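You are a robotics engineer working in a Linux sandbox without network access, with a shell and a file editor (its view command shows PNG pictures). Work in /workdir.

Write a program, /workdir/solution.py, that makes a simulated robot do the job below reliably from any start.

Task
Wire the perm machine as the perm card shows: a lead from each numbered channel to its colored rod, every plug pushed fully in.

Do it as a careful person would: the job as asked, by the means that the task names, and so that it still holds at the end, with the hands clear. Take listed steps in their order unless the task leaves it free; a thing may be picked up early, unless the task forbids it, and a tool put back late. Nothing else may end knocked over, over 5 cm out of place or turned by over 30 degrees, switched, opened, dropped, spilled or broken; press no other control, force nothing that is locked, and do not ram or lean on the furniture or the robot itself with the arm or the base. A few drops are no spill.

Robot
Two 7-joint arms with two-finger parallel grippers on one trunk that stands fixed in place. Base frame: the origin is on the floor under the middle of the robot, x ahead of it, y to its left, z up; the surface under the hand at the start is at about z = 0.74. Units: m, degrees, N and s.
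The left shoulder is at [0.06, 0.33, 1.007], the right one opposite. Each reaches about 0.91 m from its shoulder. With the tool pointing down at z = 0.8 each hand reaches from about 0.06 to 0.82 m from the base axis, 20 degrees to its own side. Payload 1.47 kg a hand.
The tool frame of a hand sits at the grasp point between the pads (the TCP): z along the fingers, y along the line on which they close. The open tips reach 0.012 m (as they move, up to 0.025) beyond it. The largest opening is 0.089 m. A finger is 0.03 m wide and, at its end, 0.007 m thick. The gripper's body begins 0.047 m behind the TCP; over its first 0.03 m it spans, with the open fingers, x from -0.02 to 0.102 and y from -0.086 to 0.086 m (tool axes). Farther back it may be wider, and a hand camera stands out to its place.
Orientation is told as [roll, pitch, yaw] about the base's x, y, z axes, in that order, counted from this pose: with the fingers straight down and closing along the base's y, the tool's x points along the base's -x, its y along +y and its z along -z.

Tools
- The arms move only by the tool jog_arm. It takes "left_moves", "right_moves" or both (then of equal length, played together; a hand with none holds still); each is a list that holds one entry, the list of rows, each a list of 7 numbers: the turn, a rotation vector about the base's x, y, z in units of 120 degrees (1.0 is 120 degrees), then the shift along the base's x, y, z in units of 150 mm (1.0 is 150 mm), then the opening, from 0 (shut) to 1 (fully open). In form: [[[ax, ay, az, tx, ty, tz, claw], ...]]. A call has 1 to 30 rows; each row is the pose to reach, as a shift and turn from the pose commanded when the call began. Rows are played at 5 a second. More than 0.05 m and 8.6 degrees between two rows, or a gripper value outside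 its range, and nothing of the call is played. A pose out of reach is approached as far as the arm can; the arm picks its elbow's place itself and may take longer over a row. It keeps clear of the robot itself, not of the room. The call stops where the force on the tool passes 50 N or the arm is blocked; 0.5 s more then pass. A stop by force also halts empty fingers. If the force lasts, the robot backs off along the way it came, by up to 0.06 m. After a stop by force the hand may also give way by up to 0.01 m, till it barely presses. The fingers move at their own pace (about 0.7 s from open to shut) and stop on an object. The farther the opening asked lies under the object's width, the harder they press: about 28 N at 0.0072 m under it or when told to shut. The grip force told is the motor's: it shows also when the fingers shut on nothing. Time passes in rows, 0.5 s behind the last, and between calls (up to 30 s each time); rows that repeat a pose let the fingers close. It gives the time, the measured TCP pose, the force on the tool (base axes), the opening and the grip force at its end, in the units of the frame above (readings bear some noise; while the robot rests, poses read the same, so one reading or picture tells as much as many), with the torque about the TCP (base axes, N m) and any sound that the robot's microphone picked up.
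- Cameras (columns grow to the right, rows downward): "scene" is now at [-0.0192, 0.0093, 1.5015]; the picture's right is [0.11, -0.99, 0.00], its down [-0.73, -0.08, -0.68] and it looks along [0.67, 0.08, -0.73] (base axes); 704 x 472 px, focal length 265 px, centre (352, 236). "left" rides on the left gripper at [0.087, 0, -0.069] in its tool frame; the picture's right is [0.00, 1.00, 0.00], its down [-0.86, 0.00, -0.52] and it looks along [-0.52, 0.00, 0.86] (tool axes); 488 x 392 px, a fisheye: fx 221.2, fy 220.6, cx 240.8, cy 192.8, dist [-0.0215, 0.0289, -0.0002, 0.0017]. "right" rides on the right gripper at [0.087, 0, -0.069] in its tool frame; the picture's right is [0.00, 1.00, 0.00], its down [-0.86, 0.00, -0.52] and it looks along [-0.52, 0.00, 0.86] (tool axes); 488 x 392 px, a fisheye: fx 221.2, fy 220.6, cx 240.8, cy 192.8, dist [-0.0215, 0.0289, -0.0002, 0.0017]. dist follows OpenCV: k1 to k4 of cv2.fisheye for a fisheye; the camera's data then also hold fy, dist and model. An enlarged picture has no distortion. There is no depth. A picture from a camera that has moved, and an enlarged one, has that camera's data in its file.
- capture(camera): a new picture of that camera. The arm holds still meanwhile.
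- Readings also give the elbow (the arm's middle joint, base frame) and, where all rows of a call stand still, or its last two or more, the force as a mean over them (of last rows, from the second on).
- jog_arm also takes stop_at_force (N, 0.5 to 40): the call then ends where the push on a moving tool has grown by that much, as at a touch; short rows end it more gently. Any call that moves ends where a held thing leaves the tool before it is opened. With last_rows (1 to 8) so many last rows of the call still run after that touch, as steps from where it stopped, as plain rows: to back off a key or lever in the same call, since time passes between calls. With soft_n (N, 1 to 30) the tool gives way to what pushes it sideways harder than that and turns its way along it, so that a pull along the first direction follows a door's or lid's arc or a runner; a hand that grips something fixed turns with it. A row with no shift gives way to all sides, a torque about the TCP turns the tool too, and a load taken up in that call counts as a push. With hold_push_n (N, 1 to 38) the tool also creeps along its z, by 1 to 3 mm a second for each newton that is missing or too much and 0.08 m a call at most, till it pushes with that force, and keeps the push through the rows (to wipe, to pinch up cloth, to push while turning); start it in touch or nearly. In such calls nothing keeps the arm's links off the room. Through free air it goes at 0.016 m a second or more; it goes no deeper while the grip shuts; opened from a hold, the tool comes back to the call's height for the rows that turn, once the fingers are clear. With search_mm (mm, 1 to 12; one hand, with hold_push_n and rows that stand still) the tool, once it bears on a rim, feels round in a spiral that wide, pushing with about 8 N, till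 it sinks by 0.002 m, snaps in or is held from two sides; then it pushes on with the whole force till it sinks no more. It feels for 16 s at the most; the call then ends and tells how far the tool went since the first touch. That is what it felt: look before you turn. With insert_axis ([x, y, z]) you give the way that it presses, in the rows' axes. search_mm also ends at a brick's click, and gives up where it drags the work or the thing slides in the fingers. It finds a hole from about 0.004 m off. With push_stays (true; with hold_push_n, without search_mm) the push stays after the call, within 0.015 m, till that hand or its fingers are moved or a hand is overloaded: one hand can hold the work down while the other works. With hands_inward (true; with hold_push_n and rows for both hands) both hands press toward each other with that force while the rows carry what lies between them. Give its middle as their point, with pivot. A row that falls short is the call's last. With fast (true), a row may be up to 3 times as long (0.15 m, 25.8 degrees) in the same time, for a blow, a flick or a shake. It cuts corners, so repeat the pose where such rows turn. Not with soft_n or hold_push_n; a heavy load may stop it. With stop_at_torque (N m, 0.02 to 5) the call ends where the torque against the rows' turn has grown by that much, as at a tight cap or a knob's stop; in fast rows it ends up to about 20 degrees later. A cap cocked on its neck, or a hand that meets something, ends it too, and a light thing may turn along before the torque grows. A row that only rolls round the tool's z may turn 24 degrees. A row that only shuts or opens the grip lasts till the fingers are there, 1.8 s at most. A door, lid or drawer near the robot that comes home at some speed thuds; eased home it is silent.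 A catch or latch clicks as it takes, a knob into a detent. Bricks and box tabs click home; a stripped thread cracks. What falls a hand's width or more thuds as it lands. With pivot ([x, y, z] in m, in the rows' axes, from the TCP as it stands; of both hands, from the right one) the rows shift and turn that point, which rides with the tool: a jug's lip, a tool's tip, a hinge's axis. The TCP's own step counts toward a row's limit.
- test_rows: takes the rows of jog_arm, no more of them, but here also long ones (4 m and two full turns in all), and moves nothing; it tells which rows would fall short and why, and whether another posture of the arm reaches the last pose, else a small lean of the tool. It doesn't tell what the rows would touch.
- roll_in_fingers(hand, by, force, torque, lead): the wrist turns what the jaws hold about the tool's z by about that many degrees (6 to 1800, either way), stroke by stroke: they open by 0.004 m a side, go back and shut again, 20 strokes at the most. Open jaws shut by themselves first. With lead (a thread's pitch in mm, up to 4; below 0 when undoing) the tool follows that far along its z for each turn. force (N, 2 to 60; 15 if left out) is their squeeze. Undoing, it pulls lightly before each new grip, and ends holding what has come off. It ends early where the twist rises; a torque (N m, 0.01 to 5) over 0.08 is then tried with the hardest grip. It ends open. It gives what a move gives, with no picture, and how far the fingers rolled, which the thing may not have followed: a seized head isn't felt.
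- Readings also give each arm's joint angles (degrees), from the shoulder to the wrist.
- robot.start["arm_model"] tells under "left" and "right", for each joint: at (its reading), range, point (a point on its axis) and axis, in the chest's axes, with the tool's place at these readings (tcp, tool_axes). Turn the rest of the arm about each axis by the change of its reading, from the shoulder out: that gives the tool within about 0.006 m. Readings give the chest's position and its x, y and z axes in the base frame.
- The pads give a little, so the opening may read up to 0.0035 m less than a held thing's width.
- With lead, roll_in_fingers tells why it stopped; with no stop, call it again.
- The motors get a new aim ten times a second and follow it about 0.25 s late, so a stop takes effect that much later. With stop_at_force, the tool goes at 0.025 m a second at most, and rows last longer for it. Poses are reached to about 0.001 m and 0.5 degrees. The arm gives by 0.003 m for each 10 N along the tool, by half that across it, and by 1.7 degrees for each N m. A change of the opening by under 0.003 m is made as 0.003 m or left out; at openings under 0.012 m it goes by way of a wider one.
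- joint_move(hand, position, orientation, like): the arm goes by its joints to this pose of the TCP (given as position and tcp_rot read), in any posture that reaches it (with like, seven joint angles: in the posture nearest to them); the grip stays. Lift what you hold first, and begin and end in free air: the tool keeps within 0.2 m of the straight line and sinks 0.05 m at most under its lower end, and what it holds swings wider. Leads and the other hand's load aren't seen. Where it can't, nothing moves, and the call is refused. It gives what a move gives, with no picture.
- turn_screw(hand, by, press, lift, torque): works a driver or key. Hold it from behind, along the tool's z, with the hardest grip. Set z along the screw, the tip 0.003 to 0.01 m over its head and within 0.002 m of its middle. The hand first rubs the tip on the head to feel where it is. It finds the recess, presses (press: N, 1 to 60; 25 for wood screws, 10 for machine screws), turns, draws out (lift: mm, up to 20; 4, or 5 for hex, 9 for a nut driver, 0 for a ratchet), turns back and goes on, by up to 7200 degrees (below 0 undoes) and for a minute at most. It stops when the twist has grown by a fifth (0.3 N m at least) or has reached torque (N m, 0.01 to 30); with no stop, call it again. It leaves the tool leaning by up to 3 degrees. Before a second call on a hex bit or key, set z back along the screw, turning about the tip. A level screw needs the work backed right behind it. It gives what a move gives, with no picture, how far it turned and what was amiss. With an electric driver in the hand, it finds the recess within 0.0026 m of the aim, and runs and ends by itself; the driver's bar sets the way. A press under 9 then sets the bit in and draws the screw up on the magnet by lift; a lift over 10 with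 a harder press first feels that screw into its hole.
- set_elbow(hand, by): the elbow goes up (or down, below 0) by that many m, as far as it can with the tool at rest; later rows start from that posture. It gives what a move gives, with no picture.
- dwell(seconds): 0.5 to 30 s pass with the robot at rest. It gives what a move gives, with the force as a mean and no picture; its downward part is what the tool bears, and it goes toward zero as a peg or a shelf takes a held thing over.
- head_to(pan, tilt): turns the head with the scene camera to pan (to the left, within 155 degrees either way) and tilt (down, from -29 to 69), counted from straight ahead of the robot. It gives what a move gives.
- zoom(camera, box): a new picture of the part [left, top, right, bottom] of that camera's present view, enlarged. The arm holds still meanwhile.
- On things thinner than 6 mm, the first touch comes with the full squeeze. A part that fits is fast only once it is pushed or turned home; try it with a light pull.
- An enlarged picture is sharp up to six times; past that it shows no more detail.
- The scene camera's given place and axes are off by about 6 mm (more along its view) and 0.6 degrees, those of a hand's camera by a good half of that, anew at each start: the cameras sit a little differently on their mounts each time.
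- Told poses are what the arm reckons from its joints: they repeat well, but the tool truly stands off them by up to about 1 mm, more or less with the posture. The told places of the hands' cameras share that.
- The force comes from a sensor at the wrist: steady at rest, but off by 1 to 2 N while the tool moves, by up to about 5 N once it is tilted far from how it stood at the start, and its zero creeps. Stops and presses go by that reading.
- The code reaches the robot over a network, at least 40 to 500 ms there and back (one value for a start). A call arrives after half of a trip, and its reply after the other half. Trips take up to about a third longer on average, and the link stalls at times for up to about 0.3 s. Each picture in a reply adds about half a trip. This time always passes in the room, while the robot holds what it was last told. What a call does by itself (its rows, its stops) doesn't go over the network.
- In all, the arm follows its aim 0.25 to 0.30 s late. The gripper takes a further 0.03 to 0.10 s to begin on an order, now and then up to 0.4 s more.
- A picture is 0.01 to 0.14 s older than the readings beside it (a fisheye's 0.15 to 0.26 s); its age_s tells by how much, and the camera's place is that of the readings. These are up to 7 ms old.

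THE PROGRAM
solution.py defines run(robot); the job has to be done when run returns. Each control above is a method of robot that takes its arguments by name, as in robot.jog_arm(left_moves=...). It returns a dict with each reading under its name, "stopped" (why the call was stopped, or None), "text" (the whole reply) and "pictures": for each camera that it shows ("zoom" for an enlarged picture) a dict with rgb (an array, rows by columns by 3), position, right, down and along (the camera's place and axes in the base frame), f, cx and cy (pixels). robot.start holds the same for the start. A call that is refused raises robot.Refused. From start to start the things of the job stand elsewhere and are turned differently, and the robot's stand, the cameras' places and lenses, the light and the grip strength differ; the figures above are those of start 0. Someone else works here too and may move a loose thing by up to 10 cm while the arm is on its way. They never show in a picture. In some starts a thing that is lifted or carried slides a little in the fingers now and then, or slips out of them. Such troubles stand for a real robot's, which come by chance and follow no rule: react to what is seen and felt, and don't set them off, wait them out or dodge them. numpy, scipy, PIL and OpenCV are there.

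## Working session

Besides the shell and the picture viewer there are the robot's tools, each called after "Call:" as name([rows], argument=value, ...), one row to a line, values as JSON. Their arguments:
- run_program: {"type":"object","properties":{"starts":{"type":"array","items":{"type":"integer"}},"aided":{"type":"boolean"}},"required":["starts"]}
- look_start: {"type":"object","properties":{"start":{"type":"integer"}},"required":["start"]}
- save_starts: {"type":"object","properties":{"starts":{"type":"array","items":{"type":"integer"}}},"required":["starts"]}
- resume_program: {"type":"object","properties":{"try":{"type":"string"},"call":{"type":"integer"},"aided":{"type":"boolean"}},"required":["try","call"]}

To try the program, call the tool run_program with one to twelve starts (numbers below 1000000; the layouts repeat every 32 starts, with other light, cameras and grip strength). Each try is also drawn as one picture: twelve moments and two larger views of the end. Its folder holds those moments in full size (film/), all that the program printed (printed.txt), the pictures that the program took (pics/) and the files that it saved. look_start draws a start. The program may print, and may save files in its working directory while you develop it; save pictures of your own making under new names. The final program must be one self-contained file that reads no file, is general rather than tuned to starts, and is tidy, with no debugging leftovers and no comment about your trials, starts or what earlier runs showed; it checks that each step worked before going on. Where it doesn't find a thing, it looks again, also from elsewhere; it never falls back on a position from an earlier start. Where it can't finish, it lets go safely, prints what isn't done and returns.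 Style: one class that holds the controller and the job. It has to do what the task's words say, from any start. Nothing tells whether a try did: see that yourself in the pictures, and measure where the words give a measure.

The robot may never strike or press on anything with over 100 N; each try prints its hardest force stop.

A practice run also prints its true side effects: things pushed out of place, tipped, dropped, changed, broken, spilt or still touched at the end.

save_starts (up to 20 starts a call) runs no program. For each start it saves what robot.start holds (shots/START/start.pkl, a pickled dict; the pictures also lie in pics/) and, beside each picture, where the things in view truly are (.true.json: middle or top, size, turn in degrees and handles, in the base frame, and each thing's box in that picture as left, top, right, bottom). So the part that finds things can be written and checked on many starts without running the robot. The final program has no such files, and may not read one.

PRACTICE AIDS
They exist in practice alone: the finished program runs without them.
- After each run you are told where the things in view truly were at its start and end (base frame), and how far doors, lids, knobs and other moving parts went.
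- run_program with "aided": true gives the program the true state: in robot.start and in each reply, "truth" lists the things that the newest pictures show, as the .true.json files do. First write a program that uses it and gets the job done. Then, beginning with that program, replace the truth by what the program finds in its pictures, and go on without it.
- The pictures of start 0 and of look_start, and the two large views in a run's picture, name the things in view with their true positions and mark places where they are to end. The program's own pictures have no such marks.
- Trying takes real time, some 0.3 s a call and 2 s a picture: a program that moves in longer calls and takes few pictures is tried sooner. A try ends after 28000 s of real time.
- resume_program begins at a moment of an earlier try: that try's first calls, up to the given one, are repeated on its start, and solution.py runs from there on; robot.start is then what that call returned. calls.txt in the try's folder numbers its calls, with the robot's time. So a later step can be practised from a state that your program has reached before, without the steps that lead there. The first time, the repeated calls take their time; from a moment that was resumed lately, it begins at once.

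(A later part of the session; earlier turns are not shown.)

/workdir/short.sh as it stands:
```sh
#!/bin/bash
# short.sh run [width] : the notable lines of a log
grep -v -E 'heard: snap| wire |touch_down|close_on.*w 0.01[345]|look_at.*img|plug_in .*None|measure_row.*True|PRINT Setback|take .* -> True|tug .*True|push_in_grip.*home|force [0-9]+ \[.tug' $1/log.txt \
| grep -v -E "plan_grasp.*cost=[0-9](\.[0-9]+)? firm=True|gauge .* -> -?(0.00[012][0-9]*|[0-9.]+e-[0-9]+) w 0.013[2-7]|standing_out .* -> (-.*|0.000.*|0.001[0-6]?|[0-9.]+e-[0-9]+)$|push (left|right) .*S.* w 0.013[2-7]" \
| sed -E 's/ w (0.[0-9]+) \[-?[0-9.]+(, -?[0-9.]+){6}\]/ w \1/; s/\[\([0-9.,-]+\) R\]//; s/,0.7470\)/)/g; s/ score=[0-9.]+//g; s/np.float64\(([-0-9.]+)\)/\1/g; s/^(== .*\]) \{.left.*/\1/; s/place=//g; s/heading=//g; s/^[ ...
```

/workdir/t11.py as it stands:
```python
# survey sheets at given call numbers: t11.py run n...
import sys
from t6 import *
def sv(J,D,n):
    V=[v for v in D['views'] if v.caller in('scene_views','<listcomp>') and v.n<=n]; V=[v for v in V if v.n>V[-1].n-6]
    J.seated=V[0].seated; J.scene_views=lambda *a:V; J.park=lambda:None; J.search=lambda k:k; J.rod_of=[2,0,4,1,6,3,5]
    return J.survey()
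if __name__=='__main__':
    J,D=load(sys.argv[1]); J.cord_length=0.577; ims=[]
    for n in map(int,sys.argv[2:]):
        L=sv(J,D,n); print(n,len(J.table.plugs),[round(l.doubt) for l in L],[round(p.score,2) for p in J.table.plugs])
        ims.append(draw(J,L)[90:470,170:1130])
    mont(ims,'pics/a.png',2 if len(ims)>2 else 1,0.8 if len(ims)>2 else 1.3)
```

```bash
cd /workdir; for d in runs/039_*; do echo "## $d"; ./short.sh $d 130 | grep -v "   push\|^==.*\]$" | cut -c1-130; done
```

```text
## runs/039_start10
60 gauge [right] -> 0.0022 w 0.0139
80 gauge [right] -> 0.0024 w 0.0139
102 gauge [right] -> 0.0026 w 0.0139
102 plug_in [right 3] SETBACK a plug slid or slipped in the fingers
107 lay_down [right] -> (0.5346,-0.3149)
147 plug_in [right 3] SETBACK a plug slid or slipped in the fingers
147 finish  SETBACK a plug slid or slipped in the fingers
152 lay_down [right] -> (0.5396,-0.3849)
172 gauge [right] -> -0.0008 w 0.0156
172 take [right {(0.5664,-0.3395) -20.39}] -> False w 0.0156
172 finish  SETBACK a plug lay awkwardly and has to be laid down afresh
177 lay_down [right] -> (0.5396,-0.3849)
197 gauge [right] -> -0.0014 w 0.0151
217 gauge [right] -> -0.001 w 0.0149
230 push_in_grip [right ] -> started
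244 push_from_behind [right 3] -> None
247 finish  -> None
422 lay_down [right] -> (0.3797,-0.2248)
422 relocate [{(0.4488,-0.2505) -71.61}] -> None
517 gauge [right] -> 0.003 w 0.0137
517 take [right {(0.4148,-0.2200) -74.72}] -> False w 0.0137
522 lay_down [right] -> (0.3797,-0.2248)
619 gauge [left] -> 3.123e-17 w 0.0144
   force 629 ['travel', 'tug'] {'left': [-1.9, 0.9, 0.3], 'right': [-0.8, -0.3, 0.2]}
642 gauge [left] -> 3.123e-17 w 0.0144
PRINT All leads are wired as the card shows.
END {'left': {0, 1, 2, 3, 4, 5, 6}, 'right': {0, 1, 2, 3, 4, 5, 6}} elbow -0.3459 j1 -16.0 rows [array([0.6098, 0.3248, 0.6097, 0.
## runs/039_start11
59 close_on  -> 0.0005953 w 0.028 [-0.5 -0.3  2.2]
62 slide_out [{(0.5838,0.3144) 73.87}] -> None
74 plan_grasp  -> {cost=40 firm=False opening=0.021}
77 close_on  SETBACK the fingers did not close on a plug
77 take [left {(0.5005,0.1773) 126.8}] SETBACK the fingers did not close on a plug
77 relocate [{(0.5005,0.1773) 126.8}] SETBACK the fingers did not close on a plug
91 plan_grasp  -> {cost=40 firm=False opening=0.021}
94 close_on  SETBACK the fingers did not close on a plug
94 take [left {(0.5029,0.1797) 124}] SETBACK the fingers did not close on a plug
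121 lay_down [right (0.4086,-0.4448,0.7400)] -> (0.4036,-0.4448)
121 drag [{(0.6229,-0.4212) -83.14}] -> None
133 plan_grasp  -> {cost=21.3 firm=False opening=0.018}
137 take [right {(0.5850,-0.2384) -83.08}] -> False w 0.0144
142 lay_down [right] -> (0.5237,-0.3049)
169 lay_down [right (0.4086,-0.4448,0.7400)] -> (0.3686,-0.4447)
169 drag [{(0.5541,-0.4352) -91.24}] -> None
181 look_at [left {(0.4981,0.1655) 93.13}] SETBACK a plug was not where the head had seen it
181 take [left {(0.4981,0.1655) 93.13}] SETBACK a plug was not where the head had seen it
181 relocate [{(0.4981,0.1655) 93.13}] SETBACK a plug was not where the head had seen it
208 lay_down [right (0.4086,-0.4448,0.7400)] -> (0.4736,-0.4449)
208 drag [{(0.4021,-0.4475) -89.33}] -> None
264 push_in_grip [left ] -> started
275 push_from_behind [left 5] -> None
322 lay_down [right] -> (0.3338,-0.2747)
322 relocate [{(0.2647,-0.2188) -147}] -> None
345 lay_down [left] -> (0.4495,0.2452)
345 relocate [{(0.4520,0.1388) 134.3}] -> None
370 lay_down [right (0.4086,-0.4448,0.7400)] -> (0.4036,-0.4448)
370 drag [{(0.5207,-0.2952) -82.86}] -> None
386 take [left {(0.4591,-0.0298) 68.61}] -> False w 0.0136
391 lay_down [left] -> (0.3844,0.2252)
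391 relocate [{(0.4591,-0.0298) 68.61}] -> None
412 plan_grasp  -> {cost=12 firm=False opening=0.021}
416 take [left {(0.5031,0.1776) 61.24}] -> False w 0.0136
421 lay_down [left] -> (0.5044,0.2351)
428 lay_down [right] -> (0.5037,-0.3549)
456 lay_down [right (0.4086,-0.4448,0.7400)] -> (0.4036,-0.4448)
456 drag [{(0.5019,-0.3547) -89.2}] -> None
477 look_at [right {(0.3202,-0.4183) 160.3}] SETBACK a plug was not where the head had seen it
477 take [right {(0.3202,-0.4183) 160.3}] SETBACK a plug was not where the head had seen it
482 lay_down [left] -> (0.3544,0.2253)
505 gauge [right] -> 0.0012 w 0.0144
525 gauge [right] -> 0.0014 w 0.0144
546 gauge [right] -> 0.0014 w 0.0144
653 plan_grasp  -> {cost=21.5 firm=False opening=0.021}
657 take [right {(0.3968,-0.3398) -89.11}] -> False w 0.0136
662 lay_down [right] -> (0.4287,-0.3148)
662 relocate [{(0.3968,-0.3398) -89.11}] -> None
774 search  -> [{(0.3831,-0.3624) -80.43} {(0.3161,0.3624) 92.9} {(0.3768,-0.2561) -82} {(0.3996,0.2118) 104.2} {(0.3648,0.2107) 1
783 gauge [right] -> 0.0012 w 0.0148
802 gauge [right] -> 0.0012 w 0.0148
824 gauge [right] -> 0.0012 w 0.0148
835 push_in_grip [right ] -> started
840 push_from_behind [right 0] -> None
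940 gauge [right] -> -0.0008 w 0.0144
949 gauge [left] -> 0.0004 w 0.0148
958 gauge [right] -> -0.0008 w 0.0144
961 gauge [left] -> 0.0002 w 0.0148
980 gauge [right] -> -0.001 w 0.0144
992 push_in_grip [right ] -> started
997 push_from_behind [right 2] -> None
PRINT All leads are wired as the card shows.
END {'left': {0, 1, 2, 3, 4, 5, 6}, 'right': {0, 1, 2, 3, 4, 5, 6}} elbow -0.419 j1 -59.0 rows [array([0.6093, 0.2747, 0.609 , 0.0
## runs/039_start13
58 close_on  -> -0.0002328 w 0.028 [ 1.4 -0.1  2.7]
61 slide_out [{(0.5730,0.2757) 89.76}] -> None
166 gauge [left] -> 0.0012 w 0.0131
232 gauge [right] -> 0.003 w 0.0136
232 take [right {(0.4581,-0.1225) -86.52}] -> False w 0.0136
237 lay_down [right] -> (0.4302,-0.1752)
299 gauge [right] -> 0.0022 w 0.0131
341 lay_down [right (0.4109,-0.3453,0.7400)] -> (0.4109,-0.3453)
341 drag [{(0.4309,-0.1731) -90.57}] -> None
446 gauge [right] -> 0.0014 w 0.0131
479 gauge [right] -> 0.0014 w 0.0131
514 gauge [right] -> 0.0018 w 0.0131
538 gauge [left] -> 0.0012 w 0.0131
556 gauge [right] -> 0.002 w 0.0131
PRINT All leads are wired as the card shows.
END {'left': {0, 1, 2, 3, 4, 5, 6}, 'right': {0, 1, 2, 3, 4, 5, 6}} elbow -0.362 j1 -26.0 rows [array([0.6095, 0.3744, 0.6103, 0.1
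## runs/039_start15
54 plan_grasp  -> {cost=17.7 firm=False opening=0.021}
58 take [left {(0.6325,0.4429) 63.12}] -> False w 0.0136
65 lay_down [left] -> (0.5760,0.4155)
65 relocate [{(0.6325,0.4429) 63.12}] -> None
100 search  -> [{(0.3465,-0.2238) -92.75} {(0.4326,-0.1283) -91.12} {(0.4945,-0.3281) -83.56} {(0.3895,0.3952) 83.54} {(0.4944,-0.
103 look_at [left {(0.6772,0.4803) 76.49}] SETBACK a plug was not where the head had seen it
103 take [left {(0.6772,0.4803) 76.49}] SETBACK a plug was not where the head had seen it
140 search  -> [{(0.3464,-0.2238) -92.77} {(0.4326,-0.1283) -91.11} {(0.4945,-0.3281) -83.54} {(0.3895,0.3952) 83.53} {(0.4944,-0.
144 look_at [left {(0.6773,0.4803) 76.47}] SETBACK a plug was not where the head had seen it
144 take [left {(0.6773,0.4803) 76.47}] SETBACK a plug was not where the head had seen it
181 search  -> [{(0.3464,-0.2238) -92.75} {(0.4326,-0.1283) -91.12} {(0.4945,-0.3281) -83.52} {(0.3895,0.3952) 83.47} {(0.4944,-0.
184 look_at [left {(0.6772,0.4803) 76.39}] SETBACK a plug was not where the head had seen it
184 slide_out [{(0.6772,0.4803) 76.39}] SETBACK a plug was not where the head had seen it
221 search  -> [{(0.3464,-0.2238) -92.77} {(0.4326,-0.1283) -91.06} {(0.4945,-0.3280) -83.52} {(0.3895,0.3951) 83.52} {(0.4944,-0.
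236 set_down [right] -> None
236 go [{}] SETBACK the right hand did not get where it was sent ('(0.5154,-0.1546,0.8270)', [-0.2, 0.1, -98.7], [-1.7, 16.1, 23.3
236 drag [{(0.5633,-0.1271) -103}] SETBACK the right hand did not get where it was sent
273 search  -> [{(0.3465,-0.2237) -92.91} {(0.4326,-0.1283) -91.35} {(0.4945,-0.3280) -83.74} {(0.3897,0.3953) 84.04} {(0.4555,0.4
287 lay_down [right] -> (0.5730,-0.2645)
287 relocate [{(0.6095,-0.2913) -87.21}] -> None
322 search  -> [{(0.3464,-0.2238) -92.78} {(0.4326,-0.1283) -91.11} {(0.4945,-0.3280) -83.5} {(0.3895,0.3951) 83.48} {(0.4555,0.49
325 plan_grasp  -> {cost=40 firm=False opening=0.021}
329 take [left {(0.5815,0.3242) 94.1}] -> False w 0.0136
334 lay_down [left] -> (0.5456,0.3257)
371 search  -> [{(0.3464,-0.2238) -92.75} {(0.4326,-0.1283) -91.1} {(0.4945,-0.3281) -83.47} {(0.3895,0.3952) 83.54} {(0.4555,0.49
379 close_on  -> -0.0005 w 0.0279 [1.3 0.7 2.3]
382 slide_out [{(0.6382,-0.1829) -87.43}] -> None
417 search  -> [{(0.3465,-0.2237) -92.9} {(0.4326,-0.1283) -91.3} {(0.4945,-0.3280) -83.75} {(0.3896,0.3954) 83.98} {(0.5664,-0.28
522 search  -> [{(0.3464,-0.2238) -92.78} {(0.4326,-0.1284) -91.15} {(0.4945,-0.3281) -83.53} {(0.3895,0.3952) 83.43} {(0.4555,0.4
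625 search  -> [{(0.3465,-0.2237) -92.92} {(0.4327,-0.1285) -91.24} {(0.4945,-0.3280) -83.66} {(0.3896,0.3953) 84.02} {(0.4555,0.4
628 look_at [left {(0.4503,0.4148) 77.3}] SETBACK a plug was not where the head had seen it
628 take [left {(0.4503,0.4148) 77.3}] SETBACK a plug was not where the head had seen it
628 relocate [{(0.4503,0.4148) 77.3}] SETBACK a plug was not where the head had seen it
665 search  -> [{(0.3464,-0.2238) -92.76} {(0.4326,-0.1284) -91.01} {(0.4945,-0.3281) -83.48} {(0.3895,0.3952) 83.57} {(0.4555,0.4
668 plan_grasp  -> {cost=40 firm=False opening=0.021}
671 close_on  SETBACK the fingers did not close on a plug
671 take [right {(0.5110,-0.1654) -96.81}] SETBACK the fingers did not close on a plug
671 drag [{(0.5110,-0.1654) -96.81}] SETBACK the fingers did not close on a plug
708 search  -> [{(0.3465,-0.2237) -92.91} {(0.4327,-0.1285) -91.21} {(0.4945,-0.3281) -83.73} {(0.3896,0.3953) 84.02} {(0.4555,0.4
711 plan_grasp  -> {cost=40 firm=False opening=0.021}
714 close_on  SETBACK the fingers did not close on a plug
714 take [right {(0.5099,-0.1651) -96.47}] SETBACK the fingers did not close on a plug
714 drag [{(0.5099,-0.1651) -96.47}] SETBACK the fingers did not close on a plug
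751 search  -> [{(0.3465,-0.2237) -92.91} {(0.4327,-0.1285) -91.21} {(0.4945,-0.3281) -83.73} {(0.3896,0.3953) 84.02} {(0.4555,0.4
854 search  -> [{(0.3465,-0.2237) -92.91} {(0.4166,-0.1265) -99.04} {(0.3897,0.3954) 84.1} {(0.4555,0.4922) 83.45} {(0.5005,0.4476
870 lay_down [left (0.4613,0.4960,0.7400)] -> (0.4914,0.5059)
870 drag [{(0.5005,0.4476) 85.53}] -> None
905 search  -> [{(0.3464,-0.2237) -92.77} {(0.4166,-0.1265) -99.13} {(0.3895,0.3952) 83.56} {(0.5000,-0.0469) -80.22} {(0.5078,-0.
908 plan_grasp  -> {cost=12 firm=False opening=0.021}
912 take [right {(0.5078,-0.1648) -99.33}] -> False w 0.0136
917 set_down [right] -> None
917 go [{}] SETBACK the right hand did not get where it was sent ('(0.4760,-0.1672,0.8150)', [0.2, 0.1, -92.9], [-1.9, 10.4, 23.2,
917 lay_down [right] SETBACK the right hand did not get where it was sent
917 relocate [{(0.5078,-0.1648) -99.33}] SETBACK the right hand did not get where it was sent
954 search  -> [{(0.3464,-0.2238) -92.76} {(0.4166,-0.1266) -99.18} {(0.3895,0.3951) 83.45} {(0.4780,-0.1552) -98.44} {(0.4555,0.4
958 plan_grasp  -> {cost=40 firm=False opening=0.021}
963 take [right {(0.4985,-0.0424) 85.64}] -> False w 0.0147
   !!STOP 964 stopped in row 3 (right hand): the held thing left the tool; the commanded pose is now the measured one
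   force 967 ['let_go', 'set_down'] {'right': [6.3, 0.2, -3.0]}
967 set_down [right] -> None
967 go [{}] SETBACK the right hand did not get where it was sent ('(0.4648,-0.0760,0.8510)', [0.6, 0.5, -90.2], [-103.8, -14.2, 13
967 lay_down [right] SETBACK the right hand did not get where it was sent
   !!STOP 968 stopped in row 3 (right hand): the force on the tool passed its limit at 68 N (the readings are from after the stop)
   force 968 ['park', 'survey'] {'right': [17.3, 3.9, -13.7]}
1002 search  -> [{(0.3464,-0.2238) -92.79} {(0.4166,-0.1265) -99.21} {(0.4825,-0.1568) -98.87} {(0.3895,0.3951) 83.44} {(0.4515,-0
1011 gauge [left] -> -0.0038 w 0.0136
1011 take [left {(0.4903,0.5035) 90.7}] -> False w 0.0136
1016 lay_down [left] -> (0.5313,0.4857)
1053 search  -> [{(0.3464,-0.2238) -92.74} {(0.4166,-0.1265) -99.24} {(0.4523,-0.0860) -93.91} {(0.4825,-0.1568) -98.88} {(0.3895,
1062 gauge [left] -> None w 0.0136
1062 take [left {(0.5313,0.4865) 87.31}] -> False w 0.0136
1067 lay_down [left] -> (0.4962,0.4659)
1104 search  -> [{(0.3464,-0.2238) -92.76} {(0.4166,-0.1265) -99.24} {(0.4524,-0.0863) -94.08} {(0.3895,0.3952) 83.62} {(0.4825,-0
1122 gauge [left] -> None w 0.0136
1122 take [left {(0.5011,0.4703) 132.8}] -> False w 0.0136
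1127 lay_down [left] -> (0.5413,0.4857)
1134 lay_down [right] -> (0.4434,-0.1739)
1172 search  -> [{(0.3465,-0.2238) -92.44} {(0.4165,-0.1267) -99.33} {(0.5178,0.4105) 65.07} {(0.4407,-0.1724) -94.8} {(0.3897,0.3
1181 gauge [left] -> 0.0004 w 0.0141
1186 lay_down [left] -> (0.4809,0.4059)
1186 relocate [{(0.4933,0.4137) 107.5}] -> None
1221 search  -> [{(0.3464,-0.2238) -92.76} {(0.4165,-0.1265) -99.26} {(0.4408,-0.1723) -94.73} {(0.4825,-0.1568) -98.87} {(0.3895,
1239 gauge [left] -> 0.0012 w 0.0143
   force 1240 ['travel', 'tug'] {'left': [0.4, -0.2, -0.1], 'right': [0.7, 3.2, -1.2]}
1243 set_down [right] -> None
1243 go [{ [(0.4825,-0.1590,0.8085) R]}] SETBACK the right hand did not get where it was sent ('(0.4839,0.4050,0.8081)', [-0.1, 0.
1243 tug [[left right]] SETBACK the right hand did not get where it was sent
1248 lay_down [left] -> (0.5159,0.4058)
1288 search  -> [{(0.3464,-0.2238) -92.77} {(0.4165,-0.1265) -99.26} {(0.4841,-0.1547) -90.91} {(0.4421,-0.1671) -95.32} {(0.3895,
1306 gauge [left] -> 0.002 w 0.0143
   force 1307 ['travel', 'tug'] {'left': [0.7, -0.1, 0.0], 'right': [0.6, 2.3, -1.0]}
1309 tug [[left right]] -> False
1314 lay_down [left] -> (0.4809,0.3959)
1319 set_down [right] -> None
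1319 go [{}] SETBACK the right hand did not get where it was sent ('(0.5105,-0.1568,0.8145)', [-0.1, -0.1, -90.5], [0.2, 16.6, 21.
1319 lay_down [right] SETBACK the right hand did not get where it was sent
1336 plan_grasp  -> {cost=23.3 firm=False opening=0.021}
1343 set_down [left] -> None
1343 go [{}] SETBACK the left hand did not get where it was sent ('(0.6498,0.4531,0.8210)', [-16.9, 0.1, 71.7], [-11.3, 27.5, -2.3
1343 take [left {(0.6703,0.4355) 62.1}] SETBACK the left hand did not get where it was sent
1343 relocate [{(0.6703,0.4355) 62.1}] SETBACK the left hand did not get where it was sent
1357 plan_grasp  -> {cost=46.25 firm=False opening=0.027}
1364 set_down [left] -> None
1364 go [{}] SETBACK the left hand did not get where it was sent ('(0.6481,0.4445,0.8163)', [-16.9, 0.0, 83.8], [-6.0, 27.0, -5.9,
1364 take [left {(0.6696,0.4362) 64.05}] SETBACK the left hand did not get where it was sent
1364 relocate [{(0.6696,0.4362) 64.05}] SETBACK the left hand did not get where it was sent
1401 search  -> [{(0.3464,-0.2238) -92.77} {(0.4166,-0.1265) -99.16} {(0.4438,-0.1563) -96.52} {(0.3895,0.3952) 83.49} {(0.5100,-0
1404 plan_grasp  -> {cost=12 firm=False opening=0.021}
1408 take [right {(0.5100,-0.1633) -93.2}] -> False w 0.0136
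1413 set_down [right] -> None
1413 go [{}] SETBACK the right hand did not get where it was sent ('(0.4807,-0.1719,0.8154)', [0.1, 0.2, -89.9], [-1.4, 10.8, 21.9
1413 lay_down [right] SETBACK the right hand did not get where it was sent
1450 search  -> [{(0.3464,-0.2238) -92.77} {(0.4166,-0.1265) -99.2} {(0.4800,-0.1575) -92.01} {(0.4437,-0.1563) -96.66} {(0.3895,0
1459 take [right {(0.4800,-0.1575) -92.01}] -> False w 0.0136
1464 set_down [right] -> None
1464 go [{}] SETBACK the right hand did not get where it was sent ('(0.4157,-0.1281,0.8287)', [0.2, 0.1, -97.0], [4.1, 1.8, 25.4, 
1464 lay_down [right] SETBACK the right hand did not get where it was sent
1478 plan_grasp  -> {cost=40 firm=False opening=0.021}
1482 take [right {(0.4252,-0.1354) -103.7}] -> False w 0.0136
1487 set_down [right] -> None
1487 go [{}] SETBACK the right hand did not get where it was sent ('(0.4119,-0.1131,0.8176)', [0.1, 0.2, -115.3], [2.3, 4.5, 29.1,
1487 lay_down [right] SETBACK the right hand did not get where it was sent
1487 relocate [{(0.4252,-0.1354) -103.7}] SETBACK the right hand did not get where it was sent
1501 plan_grasp  -> {cost=40 firm=False opening=0.021}
1504 close_on  SETBACK the fingers did not close on a plug
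1504 take [right {(0.4142,-0.1311) -111.8}] SETBACK the fingers did not close on a plug
1504 relocate [{(0.4142,-0.1311) -111.8}] SETBACK the fingers did not close on a plug
1518 plan_grasp  -> {cost=40 firm=False opening=0.021}
1521 close_on  SETBACK the fingers did not close on a plug
1521 take [right {(0.4203,-0.1344) -100.4}] SETBACK the fingers did not close on a plug
1521 relocate [{(0.4203,-0.1344) -100.4}] SETBACK the fingers did not close on a plug
1535 plan_grasp  -> {cost=18.8 firm=False opening=0.021}
1539 take [left {(0.6687,0.4352) 62.79}] -> False w 0.0147
1548 lay_down [left] -> (0.5961,0.4454)
1548 relocate [{(0.6687,0.4352) 62.79}] -> None
1560 plan_grasp  -> {cost=21.5 firm=False opening=0.021}
1564 take [right {(0.4361,-0.1230) -109.3}] -> False w 0.0136
1569 lay_down [right] -> (0.4784,-0.1740)
1787 push_in_grip [left ] -> started
   !!STOP 1801 stopped in row 1 (left hand): the arm was blocked; the commanded pose is now the measured one
1803 push_from_behind [left 4] -> None
1806 standing_out [left 4] -> 0.0036
1815 push_from_behind [left 4] -> None
1818 standing_out [left 4] -> 0.0038
   !!STOP 1829 stopped in row 1 (left hand): the arm was blocked; the commanded pose is now the measured one
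1831 push_from_behind [left 4] -> None
1834 standing_out [left 4] -> 0.0042
1947 standing_out [left 4] -> 0.004
1955 push_from_behind [left 4] -> None
1958 standing_out [left 4] -> 0.0038
   !!STOP 1970 stopped in row 1 (left hand): the arm was blocked; the commanded pose is now the measured one
1972 push_from_behind [left 4] -> None
1975 standing_out [left 4] -> 0.0036
1992 standing_out [right 4] -> 0.0018
PRINT Not done: the plug in channel 5 is not fully in.
END {'left': {0, 1, 2, 3, 4, 5, 6}, 'right': {0, 1, 2, 3, 4, 5, 6}} elbow -0.3701 j1 -117.0 rows [array([0.6601, 0.3746, 0.659 , 0
## runs/039_start8
   force 58 ['grip', 'close_on'] {'left': [-1.2, 0.3, 4.4]}
58 close_on  -> -0.0008189 w 0.028 [-1.2  0.3  4.4]
   force 59 ['slide_out', 'advance'] {'left': [1.8, 0.3, 3.9]}
61 slide_out [{(0.6242,0.2490) 88.25}] -> None
PRINT All leads are wired as the card shows.
END {'left': {0, 1, 2, 3, 4, 5, 6}, 'right': {0, 1, 2, 3, 4, 5, 6}} elbow -0.3928 j1 -17.4 rows [array([0.659 , 0.3242, 0.659 , 0.
## runs/039_start9
112 push_in_grip [right ] -> started
117 push_from_behind [right 3] -> None
139 gauge [right] -> 0.001 w 0.014
149 gauge [left] -> 0.0008 w 0.014
160 gauge [right] -> 0.0014 w 0.014
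163 gauge [left] -> 0.001 w 0.014
181 gauge [right] -> 0.0014 w 0.014
225 take [right {(0.5453,-0.3036) -87.44}] -> False w 0.0136
230 lay_down [left] -> (0.4796,0.2852)
237 lay_down [right] -> (0.5749,-0.2647)
434 plug_in [left 1] SETBACK a plug slid or slipped in the fingers
439 lay_down [left] -> (0.5796,0.4153)
446 lay_down [right] -> (0.5949,-0.2447)
484 search  -> [{(0.3567,-0.2199) -94.08} {(0.4554,-0.3035) -62.38} {(0.5463,0.3580) 65.05} {(0.4377,0.3944) 73.85} {(0.4486,0.271
498 lay_down [left] -> (0.4546,0.3252)
498 relocate [{(0.4486,0.2714) 99.82}] -> None
PRINT All leads are wired as the card shows.
END {'left': {0, 1, 2, 3, 4, 5, 6}, 'right': {0, 1, 2, 3, 4, 5, 6}} elbow -0.3572 j1 -17.5 rows [array([0.6604, 0.3754, 0.6605, 0.
```

```bash
cd /workdir; ls runs | tail -7
python3 t11.py runs/039_start15 51 74 195 247 891 978 | cut -c1-80
```

```text
038_start4
039_start10
039_start11
039_start13
039_start15
039_start8
039_start9
51 14 [29, 6, 7, 6, 19, 6, 6] [np.float32(0.87), np.float32(0.85), np.float32(0.
74 13 [111, 6, 6, 6, 7, 6] [np.float32(0.87), np.float32(0.84), np.float32(0.86)
195 13 [111, 7, 6, 6, 6, 7] [np.float32(0.87), np.float32(0.84), np.float32(0.86
247 12 [7, 320, 6, 7, 7, 7] [np.float32(0.87), np.float32(0.85), np.float32(0.86
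891 6 [320, 8, 7] [np.float32(0.87), np.float32(0.84), np.float32(0.84), np.floa
978 6 [320, 8, 6] [np.float32(0.87), np.float32(0.84), np.float32(0.83), np.floa
```

View /workdir/pics/a.png

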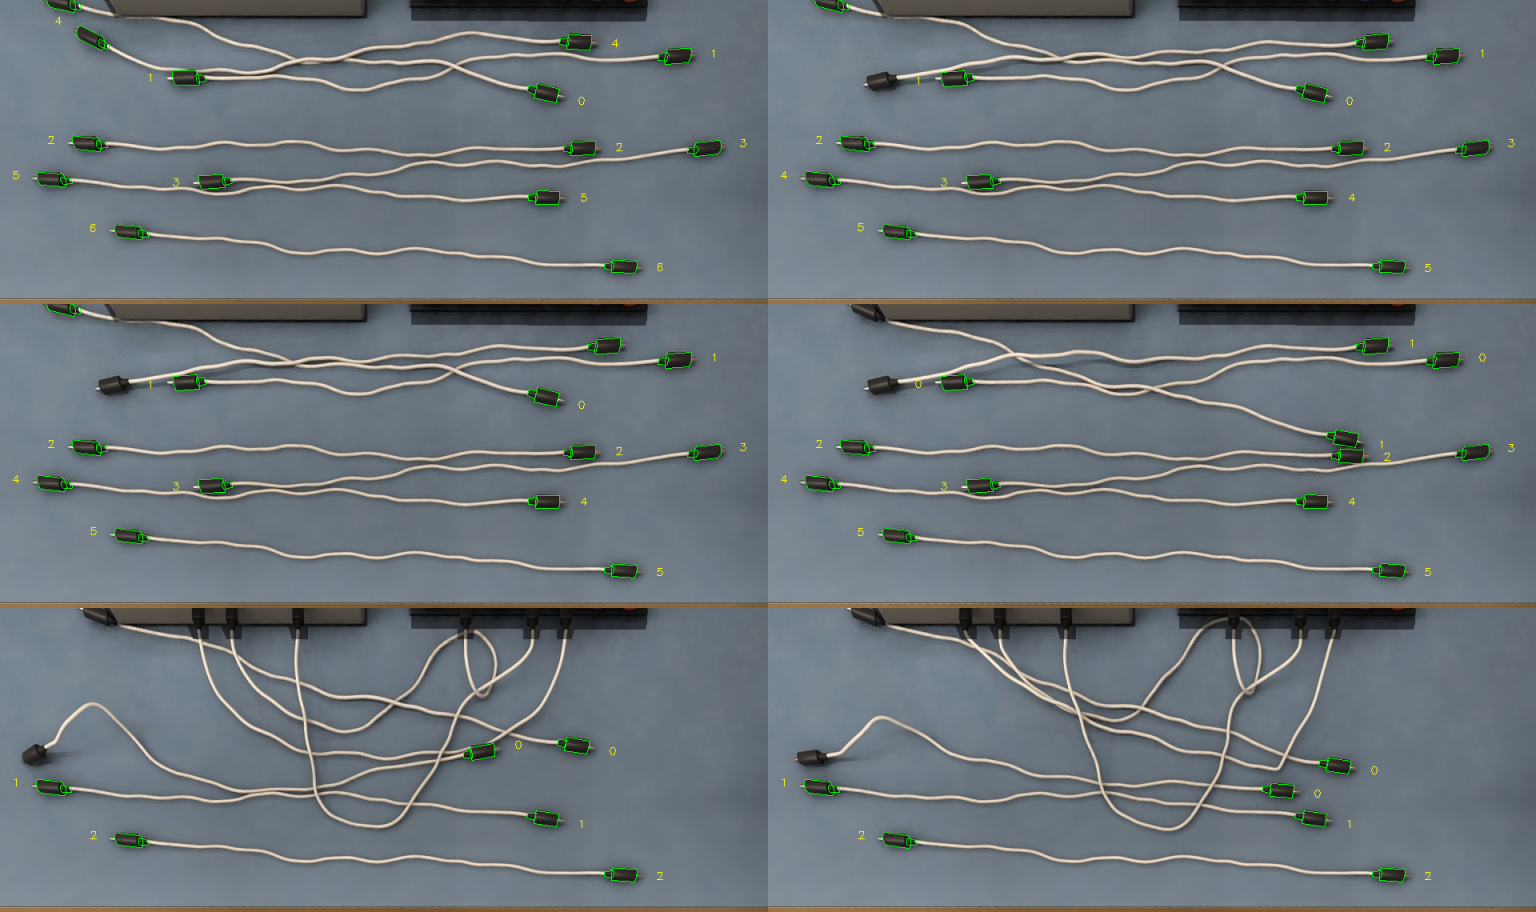

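```bash
cd /workdir && ls runs/039_start15/film
```

```text
00_0s.png
01_159s.png
02_358s.png
03_769s.png
04_1250s.png
05_1538s.png
06_1905s.png
07_2131s.png
08_2483s.png
09_2751s.png
10_3005s.png
11_3171s.png
```

```bash
cd /workdir && wc -l src/*.py && ls runs | tail -15
```

```text
  190 src/00_head.py
  138 src/10_motion.py
   87 src/20_pictures.py
  201 src/30_equipment.py
  223 src/40_table.py
  205 src/50_grasp.py
  165 src/60_wire.py
  213 src/70_job.py
    4 src/90_tail.py
 1426 total
030_start5
031_start4
032_start7
033_start6
034_start4
035_start7
036_start4
037_start6
038_start4
039_start10
039_start11
039_start13
039_start15
039_start8
039_start9
```

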